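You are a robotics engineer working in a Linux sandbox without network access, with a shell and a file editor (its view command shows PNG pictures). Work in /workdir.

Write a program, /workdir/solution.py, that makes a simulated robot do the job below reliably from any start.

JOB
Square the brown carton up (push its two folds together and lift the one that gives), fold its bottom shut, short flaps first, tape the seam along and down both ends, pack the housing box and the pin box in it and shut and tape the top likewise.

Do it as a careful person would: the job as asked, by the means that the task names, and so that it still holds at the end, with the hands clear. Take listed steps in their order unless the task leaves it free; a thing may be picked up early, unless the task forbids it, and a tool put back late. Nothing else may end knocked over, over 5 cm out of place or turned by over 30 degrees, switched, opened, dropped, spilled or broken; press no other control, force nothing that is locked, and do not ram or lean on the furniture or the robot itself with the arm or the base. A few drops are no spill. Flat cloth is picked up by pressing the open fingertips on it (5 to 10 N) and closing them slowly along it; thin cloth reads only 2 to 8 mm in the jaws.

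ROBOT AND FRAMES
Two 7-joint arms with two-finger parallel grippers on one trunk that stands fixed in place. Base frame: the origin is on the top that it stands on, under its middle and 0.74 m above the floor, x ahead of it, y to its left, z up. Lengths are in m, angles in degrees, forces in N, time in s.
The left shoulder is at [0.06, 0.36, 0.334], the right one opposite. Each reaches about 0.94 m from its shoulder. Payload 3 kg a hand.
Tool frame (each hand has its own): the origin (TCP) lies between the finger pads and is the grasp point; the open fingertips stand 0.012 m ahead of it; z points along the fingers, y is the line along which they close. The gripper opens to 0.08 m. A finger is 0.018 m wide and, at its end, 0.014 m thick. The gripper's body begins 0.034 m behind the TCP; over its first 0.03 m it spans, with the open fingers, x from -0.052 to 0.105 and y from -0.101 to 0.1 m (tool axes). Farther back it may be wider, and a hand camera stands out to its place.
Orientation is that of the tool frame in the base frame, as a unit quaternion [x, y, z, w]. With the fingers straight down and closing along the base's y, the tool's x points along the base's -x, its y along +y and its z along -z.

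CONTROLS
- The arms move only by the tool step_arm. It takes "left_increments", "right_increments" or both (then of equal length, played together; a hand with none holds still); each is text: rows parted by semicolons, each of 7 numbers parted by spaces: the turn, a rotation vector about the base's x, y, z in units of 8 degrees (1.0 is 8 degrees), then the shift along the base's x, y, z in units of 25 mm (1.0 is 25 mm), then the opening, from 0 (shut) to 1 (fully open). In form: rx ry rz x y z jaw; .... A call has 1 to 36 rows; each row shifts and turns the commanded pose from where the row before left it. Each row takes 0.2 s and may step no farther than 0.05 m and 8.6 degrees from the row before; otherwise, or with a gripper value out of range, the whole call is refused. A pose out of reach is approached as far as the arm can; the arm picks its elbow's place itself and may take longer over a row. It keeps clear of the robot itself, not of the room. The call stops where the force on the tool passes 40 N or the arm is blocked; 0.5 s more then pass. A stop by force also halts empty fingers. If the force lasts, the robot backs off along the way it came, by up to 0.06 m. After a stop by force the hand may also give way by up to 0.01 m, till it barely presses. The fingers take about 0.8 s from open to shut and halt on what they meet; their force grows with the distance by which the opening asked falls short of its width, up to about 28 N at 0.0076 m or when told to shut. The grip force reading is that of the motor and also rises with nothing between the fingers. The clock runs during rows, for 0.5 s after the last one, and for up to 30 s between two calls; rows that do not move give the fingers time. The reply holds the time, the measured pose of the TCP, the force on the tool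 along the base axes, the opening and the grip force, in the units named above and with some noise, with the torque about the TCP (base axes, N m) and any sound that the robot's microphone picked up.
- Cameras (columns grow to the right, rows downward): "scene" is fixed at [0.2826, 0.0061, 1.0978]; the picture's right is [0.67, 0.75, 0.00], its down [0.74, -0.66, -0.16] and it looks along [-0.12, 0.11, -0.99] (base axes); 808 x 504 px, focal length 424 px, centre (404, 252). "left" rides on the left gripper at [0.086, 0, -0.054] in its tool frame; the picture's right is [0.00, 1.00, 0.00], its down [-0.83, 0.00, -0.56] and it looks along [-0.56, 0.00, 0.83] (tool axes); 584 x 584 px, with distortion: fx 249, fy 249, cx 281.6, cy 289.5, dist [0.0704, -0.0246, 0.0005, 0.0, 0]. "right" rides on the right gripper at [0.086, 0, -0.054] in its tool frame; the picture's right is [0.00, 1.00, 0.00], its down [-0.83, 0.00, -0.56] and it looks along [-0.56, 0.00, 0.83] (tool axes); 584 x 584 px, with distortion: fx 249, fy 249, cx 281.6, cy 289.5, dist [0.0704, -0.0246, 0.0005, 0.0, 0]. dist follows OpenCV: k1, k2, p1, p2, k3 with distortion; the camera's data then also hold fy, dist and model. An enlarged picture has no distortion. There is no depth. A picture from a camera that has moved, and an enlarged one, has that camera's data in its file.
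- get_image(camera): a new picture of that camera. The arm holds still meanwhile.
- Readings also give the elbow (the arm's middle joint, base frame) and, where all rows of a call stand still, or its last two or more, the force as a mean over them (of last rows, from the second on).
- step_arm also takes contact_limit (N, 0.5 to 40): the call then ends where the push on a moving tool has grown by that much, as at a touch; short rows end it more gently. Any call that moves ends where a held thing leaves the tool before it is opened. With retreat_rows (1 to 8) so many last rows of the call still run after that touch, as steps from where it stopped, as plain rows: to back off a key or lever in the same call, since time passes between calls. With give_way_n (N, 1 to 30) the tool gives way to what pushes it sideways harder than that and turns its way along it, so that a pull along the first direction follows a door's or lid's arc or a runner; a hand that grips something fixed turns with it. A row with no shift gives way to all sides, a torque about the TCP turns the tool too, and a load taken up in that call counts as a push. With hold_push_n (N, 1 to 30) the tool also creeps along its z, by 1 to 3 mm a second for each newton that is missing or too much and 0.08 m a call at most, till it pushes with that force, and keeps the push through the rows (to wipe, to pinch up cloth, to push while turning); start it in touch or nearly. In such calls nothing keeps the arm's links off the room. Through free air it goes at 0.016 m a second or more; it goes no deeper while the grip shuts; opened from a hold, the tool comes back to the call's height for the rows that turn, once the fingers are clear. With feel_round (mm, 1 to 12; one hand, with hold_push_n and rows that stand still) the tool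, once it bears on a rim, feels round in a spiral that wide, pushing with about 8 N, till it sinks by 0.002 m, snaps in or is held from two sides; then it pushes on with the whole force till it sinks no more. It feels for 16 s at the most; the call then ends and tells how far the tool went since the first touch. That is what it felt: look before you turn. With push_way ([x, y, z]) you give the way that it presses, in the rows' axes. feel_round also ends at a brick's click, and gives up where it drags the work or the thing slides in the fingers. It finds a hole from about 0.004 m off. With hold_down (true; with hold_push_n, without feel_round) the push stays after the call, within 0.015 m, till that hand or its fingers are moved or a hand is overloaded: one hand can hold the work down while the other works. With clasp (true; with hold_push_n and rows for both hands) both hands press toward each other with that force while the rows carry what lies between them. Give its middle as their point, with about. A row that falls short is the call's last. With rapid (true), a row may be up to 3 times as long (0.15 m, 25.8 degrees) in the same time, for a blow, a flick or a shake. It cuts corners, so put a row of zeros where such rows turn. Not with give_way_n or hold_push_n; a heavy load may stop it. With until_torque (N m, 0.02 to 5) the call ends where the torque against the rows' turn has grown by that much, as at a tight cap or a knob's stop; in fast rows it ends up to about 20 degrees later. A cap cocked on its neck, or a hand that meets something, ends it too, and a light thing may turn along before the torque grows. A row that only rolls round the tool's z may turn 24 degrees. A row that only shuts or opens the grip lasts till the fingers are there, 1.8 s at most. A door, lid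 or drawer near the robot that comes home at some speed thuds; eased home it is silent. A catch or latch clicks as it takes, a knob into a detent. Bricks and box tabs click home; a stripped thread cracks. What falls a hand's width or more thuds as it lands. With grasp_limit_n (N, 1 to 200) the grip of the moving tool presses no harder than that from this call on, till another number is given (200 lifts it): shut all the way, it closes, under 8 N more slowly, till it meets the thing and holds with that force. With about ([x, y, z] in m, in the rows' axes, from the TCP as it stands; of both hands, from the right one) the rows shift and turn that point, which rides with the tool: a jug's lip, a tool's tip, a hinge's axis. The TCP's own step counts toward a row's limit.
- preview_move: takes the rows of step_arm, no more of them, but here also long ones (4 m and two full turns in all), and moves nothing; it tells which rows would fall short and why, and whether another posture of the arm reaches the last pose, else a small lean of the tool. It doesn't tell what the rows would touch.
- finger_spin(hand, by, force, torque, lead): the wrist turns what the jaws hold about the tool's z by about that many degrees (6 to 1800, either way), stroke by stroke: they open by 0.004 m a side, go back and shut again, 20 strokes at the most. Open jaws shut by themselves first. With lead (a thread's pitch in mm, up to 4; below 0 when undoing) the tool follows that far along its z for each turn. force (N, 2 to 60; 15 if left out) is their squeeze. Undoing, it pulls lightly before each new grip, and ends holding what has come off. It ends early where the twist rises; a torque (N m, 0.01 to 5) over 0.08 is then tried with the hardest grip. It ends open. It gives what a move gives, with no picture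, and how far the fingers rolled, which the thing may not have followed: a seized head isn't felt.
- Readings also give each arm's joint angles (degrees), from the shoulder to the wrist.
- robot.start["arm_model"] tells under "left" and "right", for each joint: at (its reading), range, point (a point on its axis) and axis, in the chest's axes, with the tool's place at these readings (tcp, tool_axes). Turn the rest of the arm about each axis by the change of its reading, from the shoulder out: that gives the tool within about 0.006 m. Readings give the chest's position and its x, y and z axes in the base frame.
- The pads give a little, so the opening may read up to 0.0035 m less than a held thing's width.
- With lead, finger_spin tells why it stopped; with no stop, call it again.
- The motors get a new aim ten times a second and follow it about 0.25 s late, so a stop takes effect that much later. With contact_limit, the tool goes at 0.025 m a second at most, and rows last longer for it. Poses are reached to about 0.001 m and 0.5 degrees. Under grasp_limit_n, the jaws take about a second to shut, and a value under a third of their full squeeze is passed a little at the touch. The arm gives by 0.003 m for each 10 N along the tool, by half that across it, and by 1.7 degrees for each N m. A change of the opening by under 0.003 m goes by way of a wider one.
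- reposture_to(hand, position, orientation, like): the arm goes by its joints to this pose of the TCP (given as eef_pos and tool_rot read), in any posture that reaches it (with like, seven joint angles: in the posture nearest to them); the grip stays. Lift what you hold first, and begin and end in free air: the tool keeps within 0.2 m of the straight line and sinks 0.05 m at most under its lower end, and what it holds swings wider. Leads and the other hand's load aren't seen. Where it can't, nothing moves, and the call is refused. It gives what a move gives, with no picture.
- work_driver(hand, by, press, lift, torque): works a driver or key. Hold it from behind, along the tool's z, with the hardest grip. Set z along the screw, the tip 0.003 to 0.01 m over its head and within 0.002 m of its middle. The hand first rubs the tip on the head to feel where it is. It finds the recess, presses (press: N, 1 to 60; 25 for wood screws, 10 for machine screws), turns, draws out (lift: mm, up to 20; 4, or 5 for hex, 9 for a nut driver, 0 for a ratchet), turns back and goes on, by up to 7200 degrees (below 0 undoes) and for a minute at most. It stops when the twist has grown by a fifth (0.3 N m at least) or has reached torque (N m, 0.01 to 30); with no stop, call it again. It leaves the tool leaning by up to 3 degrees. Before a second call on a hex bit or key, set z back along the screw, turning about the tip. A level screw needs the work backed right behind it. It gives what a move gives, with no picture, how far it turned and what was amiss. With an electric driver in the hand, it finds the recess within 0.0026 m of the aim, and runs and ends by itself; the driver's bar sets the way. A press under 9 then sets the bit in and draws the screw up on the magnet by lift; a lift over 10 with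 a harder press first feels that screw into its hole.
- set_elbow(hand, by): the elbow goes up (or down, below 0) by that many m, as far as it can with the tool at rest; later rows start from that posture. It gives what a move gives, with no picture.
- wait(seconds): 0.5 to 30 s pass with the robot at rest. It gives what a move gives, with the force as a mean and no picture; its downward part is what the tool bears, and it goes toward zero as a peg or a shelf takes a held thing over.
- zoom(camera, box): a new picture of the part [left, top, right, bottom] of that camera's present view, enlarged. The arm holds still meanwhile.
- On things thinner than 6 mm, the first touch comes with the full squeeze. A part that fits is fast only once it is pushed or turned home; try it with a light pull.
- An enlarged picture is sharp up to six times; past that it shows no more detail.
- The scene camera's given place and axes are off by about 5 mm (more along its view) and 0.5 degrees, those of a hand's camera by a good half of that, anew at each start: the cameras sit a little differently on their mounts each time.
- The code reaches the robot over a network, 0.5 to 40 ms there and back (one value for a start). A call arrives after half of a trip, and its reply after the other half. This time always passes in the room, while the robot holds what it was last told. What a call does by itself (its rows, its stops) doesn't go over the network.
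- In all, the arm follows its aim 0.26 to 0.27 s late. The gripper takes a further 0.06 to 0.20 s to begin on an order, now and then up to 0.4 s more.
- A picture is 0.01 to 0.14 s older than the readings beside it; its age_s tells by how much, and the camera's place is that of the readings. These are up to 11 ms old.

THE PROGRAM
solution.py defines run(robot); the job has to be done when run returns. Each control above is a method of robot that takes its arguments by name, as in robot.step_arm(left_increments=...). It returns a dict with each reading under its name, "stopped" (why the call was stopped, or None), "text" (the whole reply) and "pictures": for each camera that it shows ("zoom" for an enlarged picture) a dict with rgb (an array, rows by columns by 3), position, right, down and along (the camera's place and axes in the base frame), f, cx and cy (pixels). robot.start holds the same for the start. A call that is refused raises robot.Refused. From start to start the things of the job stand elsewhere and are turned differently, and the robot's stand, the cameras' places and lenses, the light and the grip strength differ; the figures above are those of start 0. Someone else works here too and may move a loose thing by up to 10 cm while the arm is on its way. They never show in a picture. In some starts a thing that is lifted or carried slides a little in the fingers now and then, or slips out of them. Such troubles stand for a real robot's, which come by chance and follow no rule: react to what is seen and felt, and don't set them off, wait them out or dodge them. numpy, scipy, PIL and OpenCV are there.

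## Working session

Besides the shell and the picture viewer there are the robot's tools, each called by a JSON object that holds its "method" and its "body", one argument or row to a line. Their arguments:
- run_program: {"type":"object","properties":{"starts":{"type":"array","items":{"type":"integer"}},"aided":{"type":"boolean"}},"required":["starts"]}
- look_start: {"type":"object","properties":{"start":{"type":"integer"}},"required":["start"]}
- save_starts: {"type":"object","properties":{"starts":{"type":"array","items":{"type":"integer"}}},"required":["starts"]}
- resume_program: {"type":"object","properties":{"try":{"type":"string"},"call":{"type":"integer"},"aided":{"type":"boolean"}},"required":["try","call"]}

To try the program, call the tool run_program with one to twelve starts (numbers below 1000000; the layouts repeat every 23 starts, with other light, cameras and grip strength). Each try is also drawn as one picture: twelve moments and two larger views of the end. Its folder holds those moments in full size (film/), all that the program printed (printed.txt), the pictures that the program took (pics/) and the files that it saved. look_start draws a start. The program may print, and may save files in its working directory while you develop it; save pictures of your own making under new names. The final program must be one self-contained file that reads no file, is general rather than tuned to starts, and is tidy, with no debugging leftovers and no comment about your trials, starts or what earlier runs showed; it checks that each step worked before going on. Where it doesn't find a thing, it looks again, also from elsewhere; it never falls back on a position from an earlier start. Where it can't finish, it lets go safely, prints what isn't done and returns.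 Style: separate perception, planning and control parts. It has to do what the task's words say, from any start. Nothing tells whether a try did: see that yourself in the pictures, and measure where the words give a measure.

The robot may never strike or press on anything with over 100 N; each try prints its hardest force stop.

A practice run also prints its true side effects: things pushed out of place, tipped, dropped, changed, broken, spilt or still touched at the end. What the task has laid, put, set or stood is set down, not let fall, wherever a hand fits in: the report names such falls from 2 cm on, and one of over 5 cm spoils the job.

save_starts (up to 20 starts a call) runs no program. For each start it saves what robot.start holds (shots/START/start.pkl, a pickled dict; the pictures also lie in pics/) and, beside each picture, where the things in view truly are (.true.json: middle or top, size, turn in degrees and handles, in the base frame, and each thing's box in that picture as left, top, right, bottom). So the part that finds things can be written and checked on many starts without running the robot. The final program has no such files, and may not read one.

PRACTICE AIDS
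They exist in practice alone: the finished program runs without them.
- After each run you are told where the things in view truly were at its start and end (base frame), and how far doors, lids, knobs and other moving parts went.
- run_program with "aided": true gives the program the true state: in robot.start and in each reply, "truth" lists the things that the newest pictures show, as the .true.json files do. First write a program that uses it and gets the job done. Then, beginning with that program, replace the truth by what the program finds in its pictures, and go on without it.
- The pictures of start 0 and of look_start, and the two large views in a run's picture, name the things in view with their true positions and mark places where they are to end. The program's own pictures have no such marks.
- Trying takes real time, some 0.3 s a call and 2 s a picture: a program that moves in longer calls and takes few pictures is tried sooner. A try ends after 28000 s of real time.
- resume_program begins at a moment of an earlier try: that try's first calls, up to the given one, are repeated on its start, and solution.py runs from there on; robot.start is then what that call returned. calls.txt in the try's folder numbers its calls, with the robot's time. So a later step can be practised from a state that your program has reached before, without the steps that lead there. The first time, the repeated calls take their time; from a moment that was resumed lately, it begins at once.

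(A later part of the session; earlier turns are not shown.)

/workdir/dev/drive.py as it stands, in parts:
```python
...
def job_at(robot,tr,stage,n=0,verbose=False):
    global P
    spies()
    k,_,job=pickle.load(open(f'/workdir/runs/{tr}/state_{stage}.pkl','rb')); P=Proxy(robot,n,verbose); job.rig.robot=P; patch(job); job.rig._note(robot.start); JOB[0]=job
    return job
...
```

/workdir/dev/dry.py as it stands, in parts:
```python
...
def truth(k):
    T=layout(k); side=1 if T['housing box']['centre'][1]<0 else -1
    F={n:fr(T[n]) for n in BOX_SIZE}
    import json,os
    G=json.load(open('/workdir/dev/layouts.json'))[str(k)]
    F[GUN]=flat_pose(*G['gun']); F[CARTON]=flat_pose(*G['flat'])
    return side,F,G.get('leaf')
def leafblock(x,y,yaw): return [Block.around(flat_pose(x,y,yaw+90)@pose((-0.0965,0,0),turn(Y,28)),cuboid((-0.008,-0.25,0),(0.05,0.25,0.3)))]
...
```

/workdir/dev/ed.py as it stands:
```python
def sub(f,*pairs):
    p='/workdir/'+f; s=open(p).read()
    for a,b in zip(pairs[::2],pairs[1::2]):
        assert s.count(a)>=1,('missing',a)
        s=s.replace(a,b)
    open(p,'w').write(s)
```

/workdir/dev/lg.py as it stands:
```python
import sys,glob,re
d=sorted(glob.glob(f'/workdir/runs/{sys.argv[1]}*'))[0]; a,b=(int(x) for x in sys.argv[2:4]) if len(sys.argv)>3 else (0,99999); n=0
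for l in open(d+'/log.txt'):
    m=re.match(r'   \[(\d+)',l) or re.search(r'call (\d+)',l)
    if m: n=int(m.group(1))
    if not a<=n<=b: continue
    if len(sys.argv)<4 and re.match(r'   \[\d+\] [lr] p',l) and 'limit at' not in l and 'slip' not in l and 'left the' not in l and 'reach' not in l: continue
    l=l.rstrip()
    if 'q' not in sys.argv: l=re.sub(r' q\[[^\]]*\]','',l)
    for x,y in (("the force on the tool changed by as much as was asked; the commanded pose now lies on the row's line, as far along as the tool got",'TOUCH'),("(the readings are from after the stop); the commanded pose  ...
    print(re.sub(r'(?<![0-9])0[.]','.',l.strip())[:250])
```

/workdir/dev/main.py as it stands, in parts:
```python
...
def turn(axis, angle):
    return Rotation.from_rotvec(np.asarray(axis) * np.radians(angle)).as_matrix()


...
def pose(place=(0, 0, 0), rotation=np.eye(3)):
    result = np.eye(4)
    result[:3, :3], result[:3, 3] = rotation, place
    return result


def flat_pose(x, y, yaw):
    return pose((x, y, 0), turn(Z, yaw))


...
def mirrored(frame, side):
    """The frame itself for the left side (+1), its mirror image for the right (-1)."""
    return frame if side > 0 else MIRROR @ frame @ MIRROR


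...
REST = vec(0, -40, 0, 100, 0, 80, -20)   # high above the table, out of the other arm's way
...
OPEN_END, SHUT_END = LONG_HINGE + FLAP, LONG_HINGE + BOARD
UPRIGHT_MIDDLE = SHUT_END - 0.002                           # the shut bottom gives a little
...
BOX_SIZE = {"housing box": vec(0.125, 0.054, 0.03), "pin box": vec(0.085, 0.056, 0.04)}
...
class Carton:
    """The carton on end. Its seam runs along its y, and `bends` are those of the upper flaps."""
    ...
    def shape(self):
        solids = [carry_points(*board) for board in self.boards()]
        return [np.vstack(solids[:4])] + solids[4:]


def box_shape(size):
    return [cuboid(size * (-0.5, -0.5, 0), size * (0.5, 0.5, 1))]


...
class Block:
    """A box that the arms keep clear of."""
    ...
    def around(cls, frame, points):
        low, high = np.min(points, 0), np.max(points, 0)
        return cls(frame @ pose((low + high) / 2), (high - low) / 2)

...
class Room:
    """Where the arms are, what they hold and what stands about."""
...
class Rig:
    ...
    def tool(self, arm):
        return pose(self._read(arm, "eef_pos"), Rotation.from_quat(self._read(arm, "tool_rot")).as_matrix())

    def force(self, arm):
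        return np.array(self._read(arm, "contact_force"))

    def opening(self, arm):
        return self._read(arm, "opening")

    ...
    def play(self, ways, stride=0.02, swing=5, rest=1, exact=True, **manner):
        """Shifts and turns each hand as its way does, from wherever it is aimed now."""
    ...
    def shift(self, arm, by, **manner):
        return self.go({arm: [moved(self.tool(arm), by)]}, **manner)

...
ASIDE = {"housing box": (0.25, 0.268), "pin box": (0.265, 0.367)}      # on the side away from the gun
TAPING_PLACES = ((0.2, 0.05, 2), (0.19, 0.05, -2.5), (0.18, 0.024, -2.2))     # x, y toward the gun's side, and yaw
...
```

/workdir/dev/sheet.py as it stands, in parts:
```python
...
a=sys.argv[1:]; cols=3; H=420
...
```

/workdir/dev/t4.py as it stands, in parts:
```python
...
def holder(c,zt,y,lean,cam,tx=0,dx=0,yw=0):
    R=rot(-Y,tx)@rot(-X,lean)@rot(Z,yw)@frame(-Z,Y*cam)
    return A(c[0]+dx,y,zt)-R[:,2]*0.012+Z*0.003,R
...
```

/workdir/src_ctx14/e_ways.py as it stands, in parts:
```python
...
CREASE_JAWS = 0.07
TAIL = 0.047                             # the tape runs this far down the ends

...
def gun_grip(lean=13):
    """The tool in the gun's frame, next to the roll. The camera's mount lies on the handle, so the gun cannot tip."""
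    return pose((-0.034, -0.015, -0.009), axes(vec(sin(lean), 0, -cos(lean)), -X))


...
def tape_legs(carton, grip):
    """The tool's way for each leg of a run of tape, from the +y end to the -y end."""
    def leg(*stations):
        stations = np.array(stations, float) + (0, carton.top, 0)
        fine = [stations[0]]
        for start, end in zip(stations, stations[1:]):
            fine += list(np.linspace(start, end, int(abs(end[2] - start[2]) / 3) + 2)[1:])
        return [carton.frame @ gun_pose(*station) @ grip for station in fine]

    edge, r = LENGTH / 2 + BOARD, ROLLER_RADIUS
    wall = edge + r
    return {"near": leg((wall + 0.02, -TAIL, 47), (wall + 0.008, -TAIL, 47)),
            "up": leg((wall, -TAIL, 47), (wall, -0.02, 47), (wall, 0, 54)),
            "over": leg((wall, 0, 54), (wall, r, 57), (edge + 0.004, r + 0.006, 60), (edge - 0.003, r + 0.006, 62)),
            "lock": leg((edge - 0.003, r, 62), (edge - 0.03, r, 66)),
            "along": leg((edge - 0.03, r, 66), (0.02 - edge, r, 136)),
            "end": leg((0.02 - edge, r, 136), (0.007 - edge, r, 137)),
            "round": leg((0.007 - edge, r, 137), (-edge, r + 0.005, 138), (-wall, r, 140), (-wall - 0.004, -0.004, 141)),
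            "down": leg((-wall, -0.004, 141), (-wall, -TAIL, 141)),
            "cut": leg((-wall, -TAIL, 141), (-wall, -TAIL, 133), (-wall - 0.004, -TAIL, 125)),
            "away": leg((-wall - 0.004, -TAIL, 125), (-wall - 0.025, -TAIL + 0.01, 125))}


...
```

{"method": "run_program", "body": {
  "starts": [36,34,47,39]
}}

```text
start 36: the program ran to its end; ended at 2955 s after 1334 calls; force stops 0; side effects: none; picture: runs/091_start36/film.png
truly, at the start (base frame, m): housing box middle [0.233, 0.171, 0.015], turned -90.0 degrees; brown carton inside top [0.084, -0.088, 0.089], turned -86.0 degrees; pin box middle [0.039, 0.197, 0.02], turned 114.0 degrees; leaflet middle [0.453, -0.284, 0.133], turned -93.0 degrees; clipboard middle [0.5, 0.38, 0.009], turned -84.0 degrees; brown carton back top flap middle [0.235, -0.247, 0.012], turned to 0.0 degrees (shut 90.0, open 0.0); brown carton front top flap middle [0.222, -0.077, 0.002], turned to 0.0 degrees (shut 90.0, open 0.0); brown carton left top flap middle [0.216, -0.042, 0.009], turned to 0.0 degrees (shut 90.0, open 0.0); brown carton back wall middle [0.142, -0.254, 0.012], turned to 178.0 degrees (shut 90.0, open 0.0)
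truly, at the end (base frame, m): brown carton middle [0.103, -0.044, 0.137], turned -93.0 degrees; housing box middle [0.25, 0.268, 0.015], turned 0.0 degrees; brown carton inside top [0.19, -0.049, 0.181], turned -93.0 degrees; pin box middle [0.264, 0.366, 0.02], turned -180.0 degrees
truly, parts that move: brown carton back top flap turns from 90 (shut) to 0 (open) degrees: 0 at the start, -0.2 to 3.9 on the way, 0.3 at the end; brown carton front top flap turns from 90 (shut) to 0 (open) degrees: 0 at the start, -0.1 to 4.3 on the way, 0.3 at the end; brown carton left top flap turns from 90 (shut) to 0 (open) degrees: 0 at the start, 0 to 0.3 on the way, 0 at the end; brown carton back wall turns from 90 (shut) to 0 (open) degrees: 178 at the start, 45 to 178 on the way, 92.2 at the end; brown carton left wall turns from 90 (shut) to 0 (open) degrees: 2 at the start, 2 to 135 on the way, 87.8 at the end; brown carton left bottom flap turns from 90 (shut) to 0 (open) degrees: 0 at the start, -0.1 to 162.9 on the way, 93.2 at the end; brown carton front bottom flap turns from 90 (shut) to 0 (open) degrees: 0 at the start, -0.5 to 90.4 on the way, 90.3 at the end; brown carton back bottom flap turns from 90 (shut) to 0 (open) degrees: 0 at the start, -0.2 to 90.4 on the way, 90 at the end
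While trying to tape the bottom: the tape does not lie along the seam and down both ends.
While trying to tape the bottom: the tape does not lie along the seam and down both ends.
While trying to tape the bottom: the tape does not lie along the seam and down both ends.
While trying to tape the bottom: the tape does not lie along the seam and down both ends.
While trying to tape the bottom: the tape does not lie along the seam and down both ends.
While trying to tape the bottom: the tape does not lie along the seam and down both ends.
While trying to tape the bottom: the tape does not lie along the seam and down both ends.
While trying to tape the bottom: the tape does not lie along the seam and down both ends.
GAVE UP
real 3032s

start 34: the program ran to its end; ended at 1580 s after 753 calls; force stops 0; side effects: none; picture: runs/091_start34/film.png
truly, at the start (base frame, m): housing box middle [0.047, 0.132, 0.015], turned -116.0 degrees; brown carton inside top [0.159, -0.106, 0.089], turned -77.0 degrees; pin box middle [0.181, 0.184, 0.02], turned 161.0 degrees; leaflet middle [0.471, -0.053, 0.133], turned -87.0 degrees; brown carton back top flap middle [0.332, -0.239, 0.012], turned to 0.0 degrees (shut 90.0, open 0.0); brown carton back wall middle [0.241, -0.261, 0.012], turned to 178.0 degrees (shut 90.0, open 0.0); brown carton left top flap middle [0.282, -0.041, 0.009], turned to 0.0 degrees (shut 90.0, open 0.0); clipboard middle [0.5, 0.38, 0.009], turned -84.0 degrees; brown carton front top flap middle [0.293, -0.074, 0.002], turned to 0.0 degrees (shut 90.0, open 0.0)
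truly, at the end (base frame, m): brown carton middle [0.273, -0.023, 0.052], turned -94.0 degrees; brown carton left top flap middle [0.192, 0.058, 0.098], turned to 91.2 degrees (shut 90.0, open 0.0); brown carton left wall middle [0.193, 0.101, 0.052], turned to 87.8 degrees (shut 90.0, open 0.0); brown carton front top flap middle [0.229, -0.02, 0.103], turned to 90.3 degrees (shut 90.0, open 0.0); brown carton back top flap middle [0.142, -0.021, 0.103], turned to 90.4 degrees (shut 90.0, open 0.0); brown carton back wall middle [0.099, -0.019, 0.052], turned to 92.2 degrees (shut 90.0, open 0.0); brown carton right top flap middle [0.179, -0.099, 0.096], turned to 94.8 degrees (shut 90.0, open 0.0); brown carton right wall middle [0.178, -0.143, 0.052], turned to 87.8 degrees (shut 90.0, open 0.0); clipboard middle [0.5, 0.38, 0.009], turned -84.0 degrees
truly, parts that move: brown carton back top flap turns from 90 (shut) to 0 (open) degrees: 0 at the start, -0.8 to 90.4 on the way, 90.4 at the end; brown carton back wall turns from 90 (shut) to 0 (open) degrees: 178 at the start, 45 to 178 on the way, 92.2 at the end; brown carton left top flap turns from 90 (shut) to 0 (open) degrees: 0 at the start, -1.5 to 162.8 on the way, 91.2 at the end; brown carton front top flap turns from 90 (shut) to 0 (open) degrees: 0 at the start, -1.3 to 90.3 on the way, 90.3 at the end; brown carton left wall turns from 90 (shut) to 0 (open) degrees: 2 at the start, 2 to 135 on the way, 87.8 at the end; brown carton left bottom flap turns from 90 (shut) to 0 (open) degrees: 0 at the start, -0.1 to 167.2 on the way, 89.9 at the end; brown carton front bottom flap turns from 90 (shut) to 0 (open) degrees: 0 at the start, -0.7 to 90.4 on the way, 90 at the end; brown carton back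 bottom flap turns from 90 (shut) to 0 (open) degrees: 0 at the start, -1.8 to 90.3 on the way, 90 at the end
While trying to fold the top's long flaps: a flap did not follow the fingertips.
== reached 12 call 748 t 1580
real 1281s

start 47: the program ran to its end; ended at 1530 s after 716 calls; force stops 0; side effects: none; picture: runs/091_start47/film.png
truly, at the start (base frame, m): housing box middle [0.193, -0.101, 0.015], turned 100.0 degrees; brown carton inside top [0.16, 0.115, 0.089], turned 90.0 degrees; pin box middle [0.004, -0.161, 0.02], turned -43.0 degrees
truly, at the end (base frame, m): brown carton middle [0.104, 0.044, 0.052], turned 89.0 degrees; brown carton left top flap middle [0.188, -0.033, 0.096], turned to 94.2 degrees (shut 90.0, open 0.0); brown carton left wall middle [0.188, -0.077, 0.052], turned to 87.7 degrees (shut 90.0, open 0.0); brown carton back top flap middle [0.235, 0.048, 0.103], turned to 89.9 degrees (shut 90.0, open 0.0); brown carton front top flap middle [0.147, 0.043, 0.103], turned to 90.4 degrees (shut 90.0, open 0.0); brown carton back wall middle [0.278, 0.046, 0.052], turned to 92.3 degrees (shut 90.0, open 0.0); brown carton right top flap middle [0.195, 0.124, 0.096], turned to 93.8 degrees (shut 90.0, open 0.0); brown carton right wall middle [0.194, 0.167, 0.052], turned to 87.7 degrees (shut 90.0, open 0.0)
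truly, parts that move: brown carton left bottom flap turns from 90 (shut) to 0 (open) degrees: 0 at the start, 0 to 165.5 on the way, 89.7 at the end; brown carton front bottom flap turns from 90 (shut) to 0 (open) degrees: 0 at the start, -1.6 to 90.4 on the way, 90 at the end; brown carton left wall turns from 90 (shut) to 0 (open) degrees: 2 at the start, 2 to 135 on the way, 87.7 at the end; brown carton left top flap turns from 90 (shut) to 0 (open) degrees: 0 at the start, -1.5 to 166.6 on the way, 94.2 at the end; brown carton front top flap turns from 90 (shut) to 0 (open) degrees: 0 at the start, -0.7 to 90.4 on the way, 90.4 at the end; brown carton back bottom flap turns from 90 (shut) to 0 (open) degrees: 0 at the start, 0 to 90.4 on the way, 90 at the end; brown carton back wall turns from 90 (shut) to 0 (open) degrees: 178 at the start, 45 to 178 on the way, 92.3 at the end; brown carton back top flap turns from 90 (shut) to 0 (open) degrees: 0 at the start, -0.8 to 90.4 on the way, 89.9 at the end
== reached 12 call 710 t 1530
real 1242s

start 39: the program ran to its end; ended at 1179 s after 583 calls; force stops 0; side effects: none; picture: runs/091_start39/film.png
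truly, at the start (base frame, m): housing box middle [0.182, -0.109, 0.015], turned 94.0 degrees; brown carton inside top [0.16, 0.165, 0.089], turned 90.0 degrees; pin box middle [0.071, -0.166, 0.02], turned 74.0 degrees; brown carton back bottom flap middle [0.209, 0.335, 0.012], turned to 0.0 degrees (shut 90.0, open 0.0)
truly, at the end (base frame, m): brown carton middle [0.285, 0.047, 0.137], turned 93.0 degrees; housing box middle [0.251, -0.27, 0.015], turned -180.0 degrees; brown carton inside top [0.199, 0.042, 0.181], turned 93.0 degrees; pin box middle [0.266, -0.367, 0.02], turned 0.0 degrees
truly, parts that move: brown carton back bottom flap turns from 90 (shut) to 0 (open) degrees: 0 at the start, 0 to 90.4 on the way, 90.4 at the end; brown carton left bottom flap turns from 90 (shut) to 0 (open) degrees: 0 at the start, 0 to 163.1 on the way, 93.9 at the end; brown carton left wall turns from 90 (shut) to 0 (open) degrees: 2 at the start, 2 to 135 on the way, 87.9 at the end; brown carton front bottom flap turns from 90 (shut) to 0 (open) degrees: 0 at the start, -1.3 to 90.4 on the way, 90.1 at the end; brown carton left top flap turns from 90 (shut) to 0 (open) degrees: 0 at the start, 0 to 0 on the way, 0 at the end; brown carton front top flap turns from 90 (shut) to 0 (open) degrees: 0 at the start, 0 to 4.5 on the way, 0.8 at the end; brown carton back wall turns from 90 (shut) to 0 (open) degrees: 178 at the start, 45 to 178 on the way, 92.1 at the end; brown carton back top flap turns from 90 (shut) to 0 (open) degrees: 0 at the start, 0 to 3.8 on the way, 1.2 at the end
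While trying to tape the bottom: the tape does not lie along the seam and down both ends.
While trying to tape the bottom: the right arm cannot get at it.
While trying to tape the bottom: the right arm cannot get at it.
While trying to tape the bottom: the right arm cannot get at it.
While trying to tape the bottom: the right arm cannot get at it.
While trying to tape the bottom: the right arm cannot get at it.
While trying to tape the bottom: the right arm cannot get at it.
While trying to tape the bottom: the right arm cannot get at it.
GAVE UP
real 837s
```

```bash
cd /workdir; for s in 36 39; do grep -E "taped|While|fit_carton|NONE" runs/091_start$s/log.txt | cut -c1-150 | sed -n 8,32p; echo; done; ls runs/091_start36/pics | tr '\n' ' ' | cut -c1-900; echo;  ls runs/091_start39/pics | tr '\n' ' ' | cut -c1-900
```

```text
   [262|pic24] fit_carton [0.201, 0.003, 1.249, -2.465, 94.784, 94.627, 48.722, 50.229] a0.96 v1.00 | 
   [265|pic25] fit_carton [0.201, 0.003, 1.224, -2.429, 94.704, 94.544, 48.639, 49.993] a0.96 v1.00 | 
   [276|pic26] fit_carton [0.189, -0.047, -4.977, -1.12, 94.704, 94.552, 48.002, 46.764] a0.99 v1.00 | 
   [286|pic27] fit_carton [0.189, -0.049, -4.278, -0.462, 94.704, 94.573, 47.709, 47.061] a0.98 v1.00 | 
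   [397|pic30] fit_carton [0.19, -0.051, -2.112, -1.779, 90.0, 89.973, 90.072, 89.767] a0.90 v1.00 | 
   [397|pic30] seam_taped True | 
   [403|pic31] end_taped False | 
While trying to tape the bottom: the tape does not lie along the seam and down both ends.
   [413|pic32] fit_carton [0.191, -0.05, -2.087, -1.662, 90.0, 89.923, 90.022, 89.742] a0.90 v1.00 | 
   [415|pic33] fit_carton [0.191, -0.05, -2.147, -1.71, 90.0, 89.883, 90.079, 89.557] a0.89 v1.00 | 
   [415|pic33] seam_taped True | 
   [422|pic34] end_taped False | 
   [523|pic36] fit_carton [0.19, -0.051, -2.012, -1.929, 90.0, 89.943, 90.084, 89.752] a0.91 v1.00 | 
   [523|pic36] seam_taped True | 
   [529|pic37] end_taped False | 
While trying to tape the bottom: the tape does not lie along the seam and down both ends.
   [539|pic38] fit_carton [0.19, -0.052, -2.044, -1.699, 90.0, 89.904, 90.151, 89.495] a0.90 v1.00 | 
   [541|pic39] fit_carton [0.191, -0.051, -2.032, -1.877, 90.0, 89.854, 90.235, 89.353] a0.89 v1.00 | 
   [541|pic39] seam_taped True | 
   [547|pic40] end_taped False | 
   [643|pic42] fit_carton [0.191, -0.053, -1.948, -1.846, 90.0, 89.941, 90.088, 89.674] a0.90 v1.00 | 
   [643|pic42] seam_taped True | 
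   [649|pic43] end_taped False | 
While trying to tape the bottom: the tape does not lie along the seam and down both ends.
   [659|pic44] fit_carton [0.19, -0.053, -1.997, -1.82, 90.0, 89.871, 90.156, 89.345] a0.89 v1.00 | 

   [256|pic23] fit_carton [0.198, -0.008, -2.385, -1.859, 94.592, 94.851, 47.02, 46.623] a0.98 v1.00 | 
   [259|pic24] fit_carton [0.198, -0.008, -2.375, -1.904, 94.537, 94.81, 46.932, 46.255] a0.97 v1.00 | 
   [270|pic25] fit_carton [0.199, 0.046, 3.176, -2.179, 94.511, 94.81, 46.723, 46.157] a0.99 v1.00 | 
   [372|pic27] fit_carton [0.198, 0.046, 3.428, -2.179, 89.872, 89.887, 89.654, 90.039] a0.91 v1.00 | 
   [372|pic27] seam_taped True | 
   [379|pic28] end_taped True | 
   [387|pic29] end_taped False | 
While trying to tape the bottom: the tape does not lie along the seam and down both ends.
   [396|pic30] fit_carton [0.199, 0.046, 3.432, -2.144, 89.737, 89.754, 89.248, 90.103] a0.91 v1.00 | 
   [398|pic31] fit_carton [0.199, 0.046, 3.42, -2.198, 89.585, 89.598, 88.856, 90.146] a0.91 v1.00 | 
   [398|pic31] seam_taped True | 
   [405|pic32] end_taped True | 
   [413|pic33] end_taped False | 
   [413] plan right NONE best -9.00
While trying to tape the bottom: the right arm cannot get at it.
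   [422|pic34] fit_carton [0.199, 0.046, 3.455, -2.295, 89.421, 89.416, 88.581, 90.188] a0.91 v1.00 | 
   [424|pic35] fit_carton [0.199, 0.045, 3.474, -2.281, 89.27, 89.2, 88.311, 90.204] a0.91 v1.00 | 
   [424|pic35] seam_taped True | 
   [431|pic36] end_taped True | 
   [439|pic37] end_taped False | 
   [439] plan right NONE best -9.00
While trying to tape the bottom: the right arm cannot get at it.
   [449|pic38] fit_carton [0.198, 0.046, 3.549, -2.323, 89.11, 88.925, 88.049, 90.251] a0.91 v1.00 | 
   [452|pic39] fit_carton [0.198, 0.046, 3.654, -2.508, 88.918, 88.621, 87.774, 90.245] a0.90 v1.00 | 
   [452|pic39] seam_taped True | 

000_left.json 000_left.png 000_right.json 000_right.png 000_scene.json 000_scene.png 006_left.json 006_left.png 012_left.json 012_left.png 015_right.json 015_right.png 021_right.json 021_right.png 029_left.json 029_left.png 032_left.json 032_left.png 039_right.json 039_right.png 042_right.json 042_right.png 048_right.json 048_right.png 062_right.json 062_right.png 077_right.json 077_right.png 094_left.json 094_left.png 098_scene.json 098_scene.png 1000_left.json 1000_left.png 1001_left.json 1001_left.png 1008_left.json 1008_left.png 1030_right.json 1030_right.png 110_left.json 110_left.png 1112_left.json 1112_left.png 1120_left.json 1120_left.png 1132_left.json 1132_left.png 1134_left.json 1134_left.png 1141_left.json 1141_left.png 1164_right.json 1164_right.png 1248_left.json 1248_left.png 1255_left.json 1255_left.png 1266_left.json 1266_left.png 1267_left.json 1267_left.png 1274_left.j

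000_left.json 000_left.png 000_right.json 000_right.png 000_scene.json 000_scene.png 007_left.json 007_left.png 013_left.json 013_left.png 016_right.json 016_right.png 022_right.json 022_right.png 031_right.json 031_right.png 034_right.json 034_right.png 041_left.json 041_left.png 044_left.json 044_left.png 047_left.json 047_left.png 064_left.json 064_left.png 078_left.json 078_left.png 095_right.json 095_right.png 109_right.json 109_right.png 136_right.json 136_right.png 187_right.json 187_right.png 214_right.json 214_right.png 215_right.json 215_right.png 225_right.json 225_right.png 244_left.json 244_left.png 256_left.json 256_left.png 274_right.json 274_right.png 286_right.json 286_right.png 300_right.json 300_right.png 303_right.json 303_right.png 315_right.json 315_right.png 336_left.json 336_left.png 425_right.json 425_right.png 432_right.json 432_right.png 440_left.json 440_left.
```

```bash
cd /workdir; python3 - <<'EOF'
import glob,os
for s in (36,39):
    fs=sorted(glob.glob(f'runs/091_start{s}/pics/*.png'),key=lambda f:int(os.path.basename(f).split('_')[0]))[3:]
    print(s,[(i+1,os.path.basename(f)[:-4]) for i,f in enumerate(fs)][26:38])
EOF
python3 dev/lg.py 091_start36 335 403 | cut -c1-220 | grep -v ' rp$' | sed -E 's/l p\[[^]]*\] F\[[^]]*\] o[0-9.]+ r/r/' | tail -42
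```

```text
36 [(27, '331_left'), (28, '349_right'), (29, '365_right'), (30, '452_left'), (31, '458_left'), (32, '468_left'), (33, '471_left'), (34, '478_left'), (35, '501_right'), (36, '586_left'), (37, '593_left'), (38, '603_left')]
39 [(27, '425_right'), (28, '432_right'), (29, '440_left'), (30, '450_right'), (31, '452_right'), (32, '459_right'), (33, '467_left'), (34, '477_right'), (35, '479_right'), (36, '486_right'), (37, '494_left'), (38, '505_right')]
[344] r p[.2011,.2389,.2488] F[.3,-.8,-4.3] o.022 g21
[345] r p[.201,.2298,.2496] F[-.2,.1,-3.5] o.022 g20 {lim: 3} heard: rip stopped in row 8 (right hand): TOUCH
[346] r p[.2005,.2282,.2493] F[.4,4.0,-3.2] o.022 g21 {push: np.float64(5.168571428571429)}
[347] r p[.1993,.2128,.3134] F[.6,1.5,-2.8] o.0222 g21 {push: np.float64(5.168571428571429)} heard: rip,rip
[348] r p[.1968,.1798,.3486] F[-1.0,-.4,-4.2] o.0221 g21
[349] r p[.1969,.1792,.3368] F[.2,.6,2.1] o.0221 g21 {push: np.float64(6.202285714285715)} heard: rip
[350] r p[.1944,.1427,.3416] F[.4,.6,1.7] o.0222 g22 {push: np.float64(6.202285714285715)} heard: rip,rip
[351] l p[.1836,-.0698,.2923] F[-.8,.0,-.3] o.0412
[356] r p[.1943,.1424,.3415] F[-.5,-.1,1.6] o.0222 g21 {push: np.float64(6.202285714285715)}
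[357] r p[.1858,.0245,.3682] F[-.2,.5,6.2] o.0234 g21 {push: np.float64(6.202285714285715)} heard: rip,rip,rip
[358] r p[.1754,-.1007,.3759] F[.3,.1,.4] o.0218 g21 {push: np.float64(6.202285714285715)} heard: rip,rip
[359] r p[.1652,-.2215,.3568] F[.7,.4,-.7] o.0218 g21 {push: np.float64(6.202285714285715)} heard: rip,rip,rip
[360] r p[.1627,-.2604,.3461] F[.9,.0,-3.8] o.0218 g21 {push: np.float64(6.202285714285715)} heard: rip
[365] l p[.1523,-.0066,.4025] F[-.6,-.2,-1.1] o.05
[366] l p[.1528,-.0061,.2179] F[-.9,-.8,-.1] o.05
[367] l p[.1528,-.0068,.201] F[1.4,-.2,.1] o.0498 {lim: 2.5} stopped in row 11 (left hand): TOUCH
[368] l p[.1527,-.0068,.2007] F[.1,3.7,11.5] o.0498 {push: 11,'hold_down': True}
[369] r p[.1632,-.2605,.3439] F[.0,.0,.8] o.0218 g21 {push: np.float64(6.202285714285715)}
[370] r p[.1625,-.2766,.3421] F[-1.6,-2.3,-.5] o.0218 g21 {push: np.float64(6.202285714285715)}
[371] r p[.1585,-.3086,.3181] F[.0,-.1,-4.7] o.0218 g21
[372] r p[.1595,-.2924,.3174] F[-.5,-1.1,-4.5] o.0222 g21 {lim: 3} stopped in row 11 (right hand): TOUCH
[373] r p[.16,-.2905,.3174] F[-.8,-2.6,-4.2] o.0223 g22 {push: np.float64(5.168571428571429)}
[374] r p[.1602,-.288,.2739] F[-1.2,-3.6,-4.0] o.0227 g21 {push: np.float64(5.168571428571429)}
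[375] r p[.1606,-.2858,.2738] F[-1.0,-2.3,-3.6] o.0229 g22 {push: np.float64(5.168571428571429)}
[376] r p[.1633,-.249,.3001] F[.4,-4.6,-.7] o.023 g21 {push: np.float64(5.168571428571429)} heard: snap
[377] r p[.1619,-.2686,.3104] F[-.3,-.1,-3.7] o.023 g21
[378] l p[.1528,-.0057,.3984] F[1.1,.1,-.7] o.05
[382] plan right .24 [-97,11,-1,164,-128,-16,19]
[384] REFUSED right [-81,-11,5,138,-79,32,17] [-125,-6,7,128,-128,-14,37] jm:19.009 dex:.010 base:.247@0/10 s12-3 self:.168@0/10 s12-2 other:.475@9/10 s1-0
[385] r p[.0696,-.9335,.3736] F[-.3,.2,-4.8] o.0221 g21
[386] REFUSED right [-85,1,-10,149,-114,0,22] [-97,11,-1,164,-128,-16,19] jm:9.939 dex:.010 base:.010 base:.026@9/10 s24-1 self:.085@9/10 s13-1 other:.503@9/10 s1-0
[387] r p[.1427,-.5597,.0728] F[-.2,-.2,-5.1] o.0221 g21
[388] r p[.143,-.5613,.0354] F[-.1,.2,-4.3] o.0221 g21
[389] r p[.1428,-.5612,.0191] F[.3,-.5,-3.5] o.0221 g21 {lim: 2.5} stopped in row 10 (right hand): TOUCH
[390] r p[.1419,-.561,.0194] F[-.2,-.1,.2] o.0599
[391] r p[.1443,-.5615,.0702] F[-.1,-.2,.0] o.0599
[397|pic30] fit_carton [.19,-.051,-2.112,-1.779,90.0,89.973,90.072,89.767] a.90 v1.00 |
[397|pic30] seam_taped True |
[403|pic31] end_taped False |
While trying to tape the bottom: the tape does not lie along the seam and down both ends.
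```

```bash
cd /workdir; python3 dev/sheet.py 91_36 452,458,593 -h 480; cp view/a.png view/b.png; python3 dev/sheet.py 91_39 425,432,440 -h 480; python3 -c "
import cv2,numpy as np
cv2.imwrite('view/a.png',np.vstack([cv2.imread('view/b.png'),cv2.imread('view/a.png')]))"; python3 dev/lg.py 091_start39 315 360 | cut -c1-220 | grep -v ' rp$' | sed -E 's/ r p\[[^]]*\] F\[[^]]*\] o[0-9.]+//; s/np.float64//' | tail -42
```

```text
['/workdir/runs/091_start36'] 3
['/workdir/runs/091_start39'] 3
[317] l p[.1785,.2387,.3417] F[-.1,-.1,1.3] o.0226 g21 {push: (6.093)}
[318] l p[.1851,.1202,.3656] F[-.7,1.1,7.3] o.0241 g21 {push: (6.093)} heard: rip,rip,rip,rip
[319] l p[.1926,-.0051,.3762] F[.1,.3,-.4] o.0217 g21 {push: (6.093)} heard: rip,rip
[320] l p[.2002,-.1262,.3569] F[.9,-.7,1.9] o.0217 g21 {push: (6.093)} heard: rip,rip,rip
[321] l p[.2017,-.1649,.3456] F[-.2,-.5,-1.5] o.0217 g21 {push: (6.093)}
[322] reposture_to heard: rip
[328]
[329]
[330] {lim: 2.5} stopped in row 12 (right hand): TOUCH
[331] {push: 11,'hold_down': True}
[332] l p[.2015,-.1647,.3447] F[-.1,-1.0,2.9] o.0217 g21 {push: (6.093)}
[333] l p[.2025,-.1801,.3428] F[-.1,1.2,1.5] o.0217 g21 {push: (6.093)}
[334] l p[.204,-.2127,.3169] F[.9,.5,-4.6] o.0217 g20
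[335] l p[.2033,-.196,.3174] F[-.8,-1.6,-3.8] o.0226 g21 {lim: 3} stopped in row 12 (left hand): TOUCH
[336] l p[.2028,-.1917,.3173] F[.7,-3.2,-3.7] o.0235 g21 {push: (5.077500000000001)}
[337] l p[.2029,-.1886,.2742] F[1.1,-2.6,-4.1] o.0237 g21 {push: (5.077500000000001)}
[338] l p[.2025,-.1857,.2742] F[.5,-3.5,-4.2] o.0241 g21 {push: (5.077500000000001)}
[339] l p[.2014,-.1535,.301] F[-.2,-3.6,-2.0] o.0241 g21 {push: (5.077500000000001)} heard: snap
[340] l p[.2018,-.1739,.3088] F[.3,-.5,-3.3] o.0239 g21
[341]
[355] plan left .50 [-65,18,5,148,152,-25,-24]
[357] REFUSED left [-51,15,14,98,113,16,4] [-92,5,6,98,147,-28,-39] jm:5.000 dex:.012 base:.277@0/10 s8-8 self:.291@9/10 s16-4 other:.472@0/10 s0-0
[358] l p[.375,.9965,.4626] F[-.2,.2,-4.0] o.0223 g21
```

View /workdir/view/a.png

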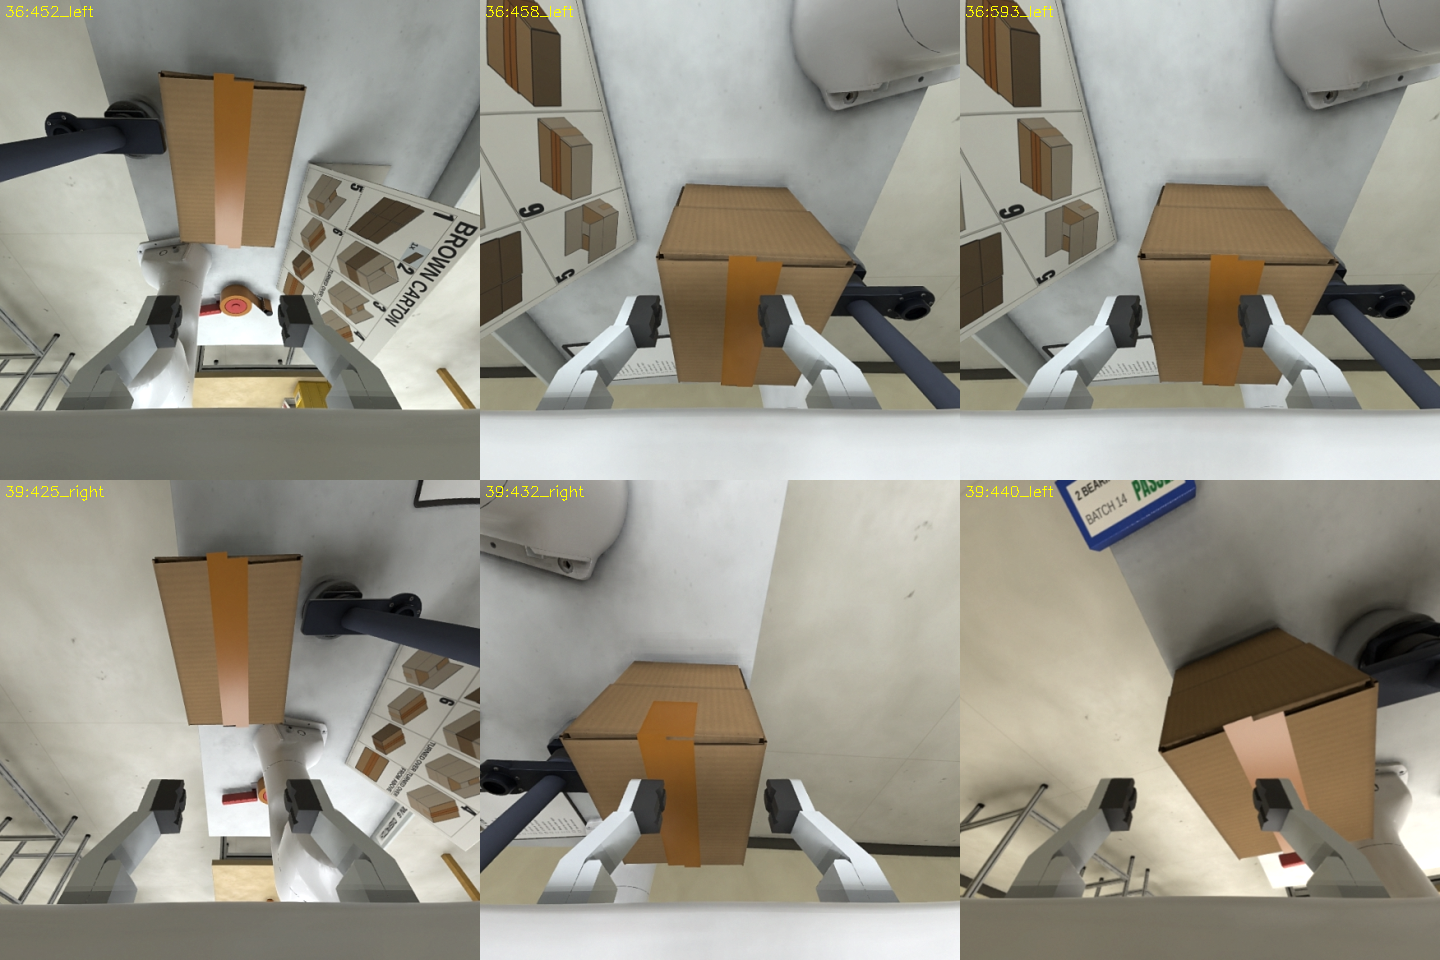

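```bash
cd /workdir; cat > solution.py <<'EOF'
import sys; sys.path.insert(0,'/workdir/dev'); import drive
from main import *
def run(robot):
    job=drive.job_at(robot,'091_start36',6,371); rig=job.rig; arm=job.side; rig.jaws={arm:0,-arm:0.05}
    along=turn(Z,-2)@Y
    rig.shift(arm,along*0.010-Z*0.008,stride=0.002,rest=4)
    for i in range(26):
        n=len(rig.sounds)
        rig.play({arm:[pose(),pose(along*0.0012)]},rest=8)
        print(i,rig.tool(arm)[:3,3].round(4),rig.force(arm),rig.readings['right_wrist_torque'],rig.opening(arm),rig.sounds[n:])
        if rig.opening(arm)>0.027: break
EOF
```

```text
(no output)
```

{"method": "resume_program", "body": {
  "try": "091_start36",
  "call": 371
}}

```text
start 36: the program ran to its end; ended at 844 s after 27 calls; force stops 0; side effects: dp carton front bottom is still touched; dp gun is still touched; picture: runs/092_start36/film.png
truly, at the start (base frame, m): housing box middle [0.233, 0.171, 0.015], turned -90.0 degrees; brown carton inside top [0.084, -0.088, 0.089], turned -86.0 degrees; pin box middle [0.039, 0.197, 0.02], turned 114.0 degrees; leaflet middle [0.453, -0.284, 0.133], turned -93.0 degrees; clipboard middle [0.5, 0.38, 0.009], turned -84.0 degrees; brown carton back top flap middle [0.235, -0.247, 0.012], turned to 0.0 degrees (shut 90.0, open 0.0); brown carton front top flap middle [0.222, -0.077, 0.002], turned to 0.0 degrees (shut 90.0, open 0.0); brown carton left top flap middle [0.216, -0.042, 0.009], turned to 0.0 degrees (shut 90.0, open 0.0); brown carton back wall middle [0.142, -0.254, 0.012], turned to 178.0 degrees (shut 90.0, open 0.0)
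truly, at the end (base frame, m): brown carton middle [0.104, -0.042, 0.136], turned -92.0 degrees; housing box middle [0.25, 0.268, 0.015], turned 0.0 degrees; pin box middle [0.264, 0.366, 0.02], turned -180.0 degrees; brown carton front bottom flap middle [0.147, -0.043, 0.187], turned to 90.4 degrees (shut 90.0, open 0.0); brown carton left bottom flap middle [0.192, 0.031, 0.18], turned to 93.9 degrees (shut 90.0, open 0.0); red tape gun middle [0.173, -0.235, 0.299], turned 84.0 degrees; brown carton back bottom flap middle [0.234, -0.053, 0.187], turned to 89.6 degrees (shut 90.0, open 0.0); brown carton left wall middle [0.196, 0.074, 0.136], turned to 87.8 degrees (shut 90.0, open 0.0); brown carton right bottom flap middle [0.189, -0.127, 0.179], turned to 95.8 degrees (shut 90.0, open 0.0); brown carton back wall middle [0.277, -0.055, 0.136], turned to 92.2 degrees (shut 90.0, open 0.0); brown carton front top flap middle [0.105, -0.042, 0.043], turned to 0.7 degrees (shut 90.0, open 0.0); brown carton right wall middle [0.186, -0.17, 0.136], turned to 87.8 degrees (shut 90.0, open 0.0); leaflet middle [0.454, -0.283, 0.133], turned -93.0 degrees
truly, parts that move: brown carton back top flap turns from 90 (shut) to 0 (open) degrees: 0 at the start, -0.2 to 3.9 on the way, 0.5 at the end; brown carton front top flap turns from 90 (shut) to 0 (open) degrees: 0 at the start, -0.1 to 4.3 on the way, 0.7 at the end; brown carton left top flap turns from 90 (shut) to 0 (open) degrees: 0 at the start, 0 to 0.3 on the way, 0.1 at the end; brown carton back wall turns from 90 (shut) to 0 (open) degrees: 178 at the start, 45 to 178 on the way, 92.2 at the end; brown carton left wall turns from 90 (shut) to 0 (open) degrees: 2 at the start, 2 to 135 on the way, 87.8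 at the end; brown carton left bottom flap turns from 90 (shut) to 0 (open) degrees: 0 at the start, -0.1 to 162.9 on the way, 93.9 at the end; brown carton front bottom flap turns from 90 (shut) to 0 (open) degrees: 0 at the start, -0.5 to 90.4 on the way, 90.4 at the end; brown carton back bottom flap turns from 90 (shut) to 0 (open) degrees: 0 at the start, -0.2 to 90.4 on the way, 89.6 at the end
0 [ 0.1594 -0.2968  0.31  ] [ 0.8  0.1 -3.6] [-0.26, 0.06, 0.0] 0.0222 []
1 [ 0.1585 -0.2954  0.3103] [-0.3 -0.3 -4.7] [-0.22, 0.05, 0.0] 0.0222 []
2 [ 0.1587 -0.2949  0.3099] [ 0.1 -0.6 -3.3] [-0.27, 0.04, 0.01] 0.0222 []
3 [ 0.1588 -0.2935  0.3095] [-0.6 -2.3 -3.2] [-0.52, 0.11, 0.02] 0.0222 []
4 [ 0.159  -0.293   0.3098] [-0.5 -2.7 -4.1] [-0.54, 0.1, -0.04] 0.0222 []
5 [ 0.1593 -0.292   0.3103] [-0.7 -3.5 -3.8] [-0.65, 0.1, -0.03] 0.0222 []
6 [ 0.1598 -0.291   0.3104] [-0.6 -3.  -3.4] [-0.65, 0.14, -0.05] 0.0223 []
7 [ 0.1588 -0.2893  0.3098] [-0.2 -3.9 -3.6] [-0.68, 0.08, 0.05] 0.0221 []
8 [ 0.1592 -0.2882  0.31  ] [-0.9 -3.3 -4.3] [-0.66, 0.13, 0.02] 0.0226 []
9 [ 0.1586 -0.2866  0.3094] [-0.1 -4.  -4.4] [-0.66, 0.13, 0.01] 0.0227 []
10 [ 0.1589 -0.2856  0.31  ] [-1.2 -1.7 -3.8] [-0.67, 0.12, 0.01] 0.0227 []
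11 [ 0.159  -0.284   0.3105] [-0.8 -2.5 -4.1] [-0.72, 0.09, -0.01] 0.0232 []
12 [ 0.1593 -0.2832  0.3108] [ 0.1 -4.8 -3. ] [-0.74, 0.15, 0.05] 0.0233 []
13 [ 0.1586 -0.2826  0.31  ] [ 0.5 -3.4 -3.6] [-0.73, 0.09, -0.01] 0.0236 []
14 [ 0.159  -0.2817  0.3105] [-0.1 -2.5 -2.8] [-0.73, 0.07, 0.02] 0.0237 []
15 [ 0.1581 -0.2799  0.3103] [-0.5 -2.7 -4.8] [-0.75, 0.06, -0.03] 0.0237 []
16 [ 0.1584 -0.2791  0.31  ] [ 0.2 -3.1 -4.7] [-0.72, 0.08, -0.01] 0.0235 []
17 [ 0.1585 -0.2779  0.3103] [-0.1 -4.5 -4. ] [-0.73, 0.14, 0.04] 0.0236 []
18 [ 0.1583 -0.276   0.3103] [ 0.2 -3.4 -4. ] [-0.76, 0.05, -0.05] 0.0242 []
   [392] l p[0.1518, -0.0065, 0.2008] F[0.2, 2.8, 11.9] o0.0497 q[-31, 58, 104, 153, -63, 68, 26] r p[0.1585, -0.275, 0.3097] F[-0.3, -3.6, -3.1] o0.0244 g21 q[-1, -21, 5, 159, 21, 121, -38]  heard: rip
19 [ 0.1585 -0.275   0.3097] [-0.3 -3.6 -3.1] [-0.78, 0.09, -0.01] 0.0244 ['rip']
20 [ 0.1588 -0.2741  0.3104] [-0.3 -3.5 -3.4] [-0.8, 0.1, 0.0] 0.0244 []
   [394] l p[0.1518, -0.0065, 0.2008] F[-0.7, 3.2, 11.2] o0.0497 q[-31, 58, 104, 153, -63, 68, 26] r p[0.1591, -0.2735, 0.3105] F[0.0, -6.7, -0.4] o0.0244 g21 q[0, -21, 5, 159, 21, 122, -38]  heard: snap
21 [ 0.1591 -0.2735  0.3105] [ 0.  -6.7 -0.4] [-0.82, 0.16, 0.04] 0.0244 ['snap']
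22 [ 0.1598 -0.272   0.3117] [-0.2 -8.2  2.4] [-0.79, 0.1, 0.08] 0.0247 []
23 [ 0.1589 -0.2709  0.3119] [-1.5 -9.8  6.2] [-0.76, -0.12, 0.07] 0.0246 []
24 [ 0.1586 -0.2704  0.3125] [ -0.1 -10.    5.9] [-0.73, -0.13, 0.04] 0.025 []
25 [ 0.1594 -0.2687  0.3133] [ -1.9 -11.1   8.7] [-0.69, -0.11, 0.11] 0.025 []
```

```bash
cd /workdir; export OMP_NUM_THREADS=1 OPENBLAS_NUM_THREADS=1; python3 - <<'EOF'
import sys; sys.path.insert(0,'dev')
from ed import sub
sub('src/e_ways.py',
'''            "along": leg((edge - 0.03, r, 66), (0.02 - edge, r, 136)),
''','''            "along": leg(*np.linspace((edge - 0.03, r, 66), (0.02 - edge, r, 136), 5) + np.outer(stiffer, Y)),
''',
'''    wall = edge + r
''','''    wall = edge + r
    stiffer = (0, 0.0022, 0.003, 0.0022, 0)      # the wrist gives less while the roller is right under it
''',
'''(-edge, r + 0.005, 138), (-wall, r, 140), (-wall - 0.004, -0.004, 141)),
            "down": leg((-wall, -0.004, 141), (-wall, -TAIL, 141)),
            "cut": leg((-wall, -TAIL, 141), (-wall, -TAIL, 133), (-wall - 0.004, -TAIL, 125)),''',
'''(-edge, r + 0.005, 139), (-wall, r, 142), (-wall - 0.004, -0.012, FAR[0])),
            "down": leg((-wall, -0.012, FAR[0]), (-wall, -TAIL, FAR[0])),
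            "cut": leg((-wall, -TAIL, FAR[0]), (-wall, -TAIL, 133), (-wall - 0.004, -TAIL, 125)),''',
'TAIL = 0.047 ','FAR=[150]\nTAIL = 0.047 ')
EOF
python3 dev/build.py; cat > /tmp/scan2.py <<'EOF'
import sys,time; sys.path.insert(0,'/workdir/dev')
from dry import *
for k in map(int,sys.argv[1].split(',')):
    side,F,lf=truth(k); room=Room({1:REST,-1:REST})
    if lf: room.blocks['leaflet']=leafblock(*lf)
    for middle in (OPEN_END,UPRIGHT_MIDDLE):
        x,y,yaw=TAPING_PLACES[{(1,OPEN_END):0,(1,UPRIGHT_MIDDLE):1,(-1,OPEN_END):1,(-1,UPRIGHT_MIDDLE):2}[side,middle]]
        if middle==OPEN_END:
            for n in BOX_SIZE: room.blocks[n]=[Block.around(mirrored(flat_pose(*ASIDE[n],0),-side),box_shape(BOX_SIZE[n])[0])]
        else:
            for n in BOX_SIZE: room.blocks.pop(n)
        for far in (141,146,150,155,160):
            FAR[0]=far; row=[]
            for b in (-1.5,0,1.5):
                p=PT(room,side,Carton(x,y*side,yaw+b,middle),gun_grip())
                row.append(f'{p.gun.score:5.2f}/{p.holder.score:5.2f}/{p.backstop.score:5.2f}' if p else '      none       ')
            print(k,round(middle,2),far,*row,p and p.gun.path[-12].round(),sep='  ',flush=True)
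EOF
(python3 /tmp/scan2.py 1 > /tmp/a.txt 2>&1 & python3 /tmp/scan2.py 13 > /tmp/b.txt 2>&1; wait); cat /tmp/a.txt /tmp/b.txt
```

```text
1  0.14  141   0.61/ 1.00/ 0.38   0.55/ 1.00/ 0.65   0.54/ 1.00/ 0.72  [ 28.  40.  36.  92.  42. 103.  97.]
1  0.14  146   0.49/ 1.00/-0.17   0.43/ 1.00/ 0.23   0.37/ 1.00/ 0.31  [ 28.  40.  36.  92.  42. 103.  97.]
1  0.14  150   0.36/ 1.00/-1.07   0.28/ 1.00/-0.56   0.10/ 1.00/ 0.01  [ 28.  40.  36.  92.  42. 103.  97.]
1  0.14  155   0.24/ 1.00/-2.03   0.12/ 1.00/-1.76   0.05/ 1.00/-1.09  [ 42.  36.  17.  91.  50. 110.  92.]
1  0.14  160   0.01/ 1.00/-2.68   0.19/ 1.00/-3.52   0.05/ 1.00/-3.36  [ 98.  55. -63.  88.  88. 144.  79.]
1  0.05  141   0.85/ 1.00/ 0.81   0.81/ 1.00/ 0.82   0.58/ 1.00/ 0.84  [23. 54. 47. 93. 28. 95. 98.]
1  0.05  146   0.82/ 1.00/ 0.08   0.72/ 1.00/ 0.25   0.49/ 1.00/ 0.73  [27. 51. 42. 92. 32. 97. 95.]
1  0.05  150   0.85/ 1.00/-1.36   0.69/ 1.00/-0.87   0.58/ 1.00/-0.64  [ 38.  46.  27.  91.  40. 102.  90.]
1  0.05  155   0.67/ 1.00/-1.66   0.52/ 1.00/-0.96   0.53/ 1.00/-0.86  [ 52.  43.   9.  90.  49. 108.  84.]
1  0.05  160   0.51/ 1.00/-2.74   0.38/ 1.00/-1.88   0.24/ 1.00/-1.48  [ 56.  43.   3.  90.  52. 111.  83.]
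13  0.14  141   0.60/ 0.54/ 1.00   0.68/ 0.62/ 1.00   0.83/ 0.59/ 1.00  [-11. -15.  17. 156.  18. 119. -38.]
13  0.14  146   0.59/ 0.54/ 1.00   0.67/ 0.62/ 1.00   0.82/ 0.59/ 1.00  [-11. -15.  16. 156.  18. 119. -38.]
13  0.14  150   0.59/ 0.54/ 1.00   0.66/ 0.62/ 1.00   0.80/ 0.59/ 1.00  [-10. -15.  16. 156.  18. 119. -38.]
13  0.14  155   0.58/ 0.54/ 1.00   0.66/ 0.62/ 1.00   0.53/ 0.59/ 1.00  [-10. -15.  15. 156.  18. 119. -38.]
13  0.14  160   0.53/ 0.54/ 1.00   0.50/ 0.62/ 1.00   0.24/ 0.59/ 1.00  [-10. -15.  15. 156.  18. 119. -38.]
13  0.05  141   0.34/ 0.46/ 0.66   0.50/ 0.42/ 0.65   0.28/ 0.41/ 0.60  [-18.  -1.  30. 159.  21. 102. -38.]
13  0.05  146        none          0.21/ 0.42/ 0.65        none         None
13  0.05  150        none          0.08/ 0.42/ 0.65        none         None
13  0.05  155        none               none               none         None
13  0.05  160        none               none               none         None
```

```bash
cd /workdir; ls runs/092_start36/film | head -20; python3 -c "
import cv2
im=cv2.imread('runs/092_start36/film.png'); print(im.shape); h=im.shape[0]; cv2.imwrite('view/a.png',im[int(h*0.58):])"
```

```text
00_0s.png
01_35s.png
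02_62s.png
03_102s.png
04_147s.png
05_207s.png
06_258s.png
07_365s.png
08_508s.png
09_663s.png
10_740s.png
11_844s.png
(1000, 1280, 3)
```

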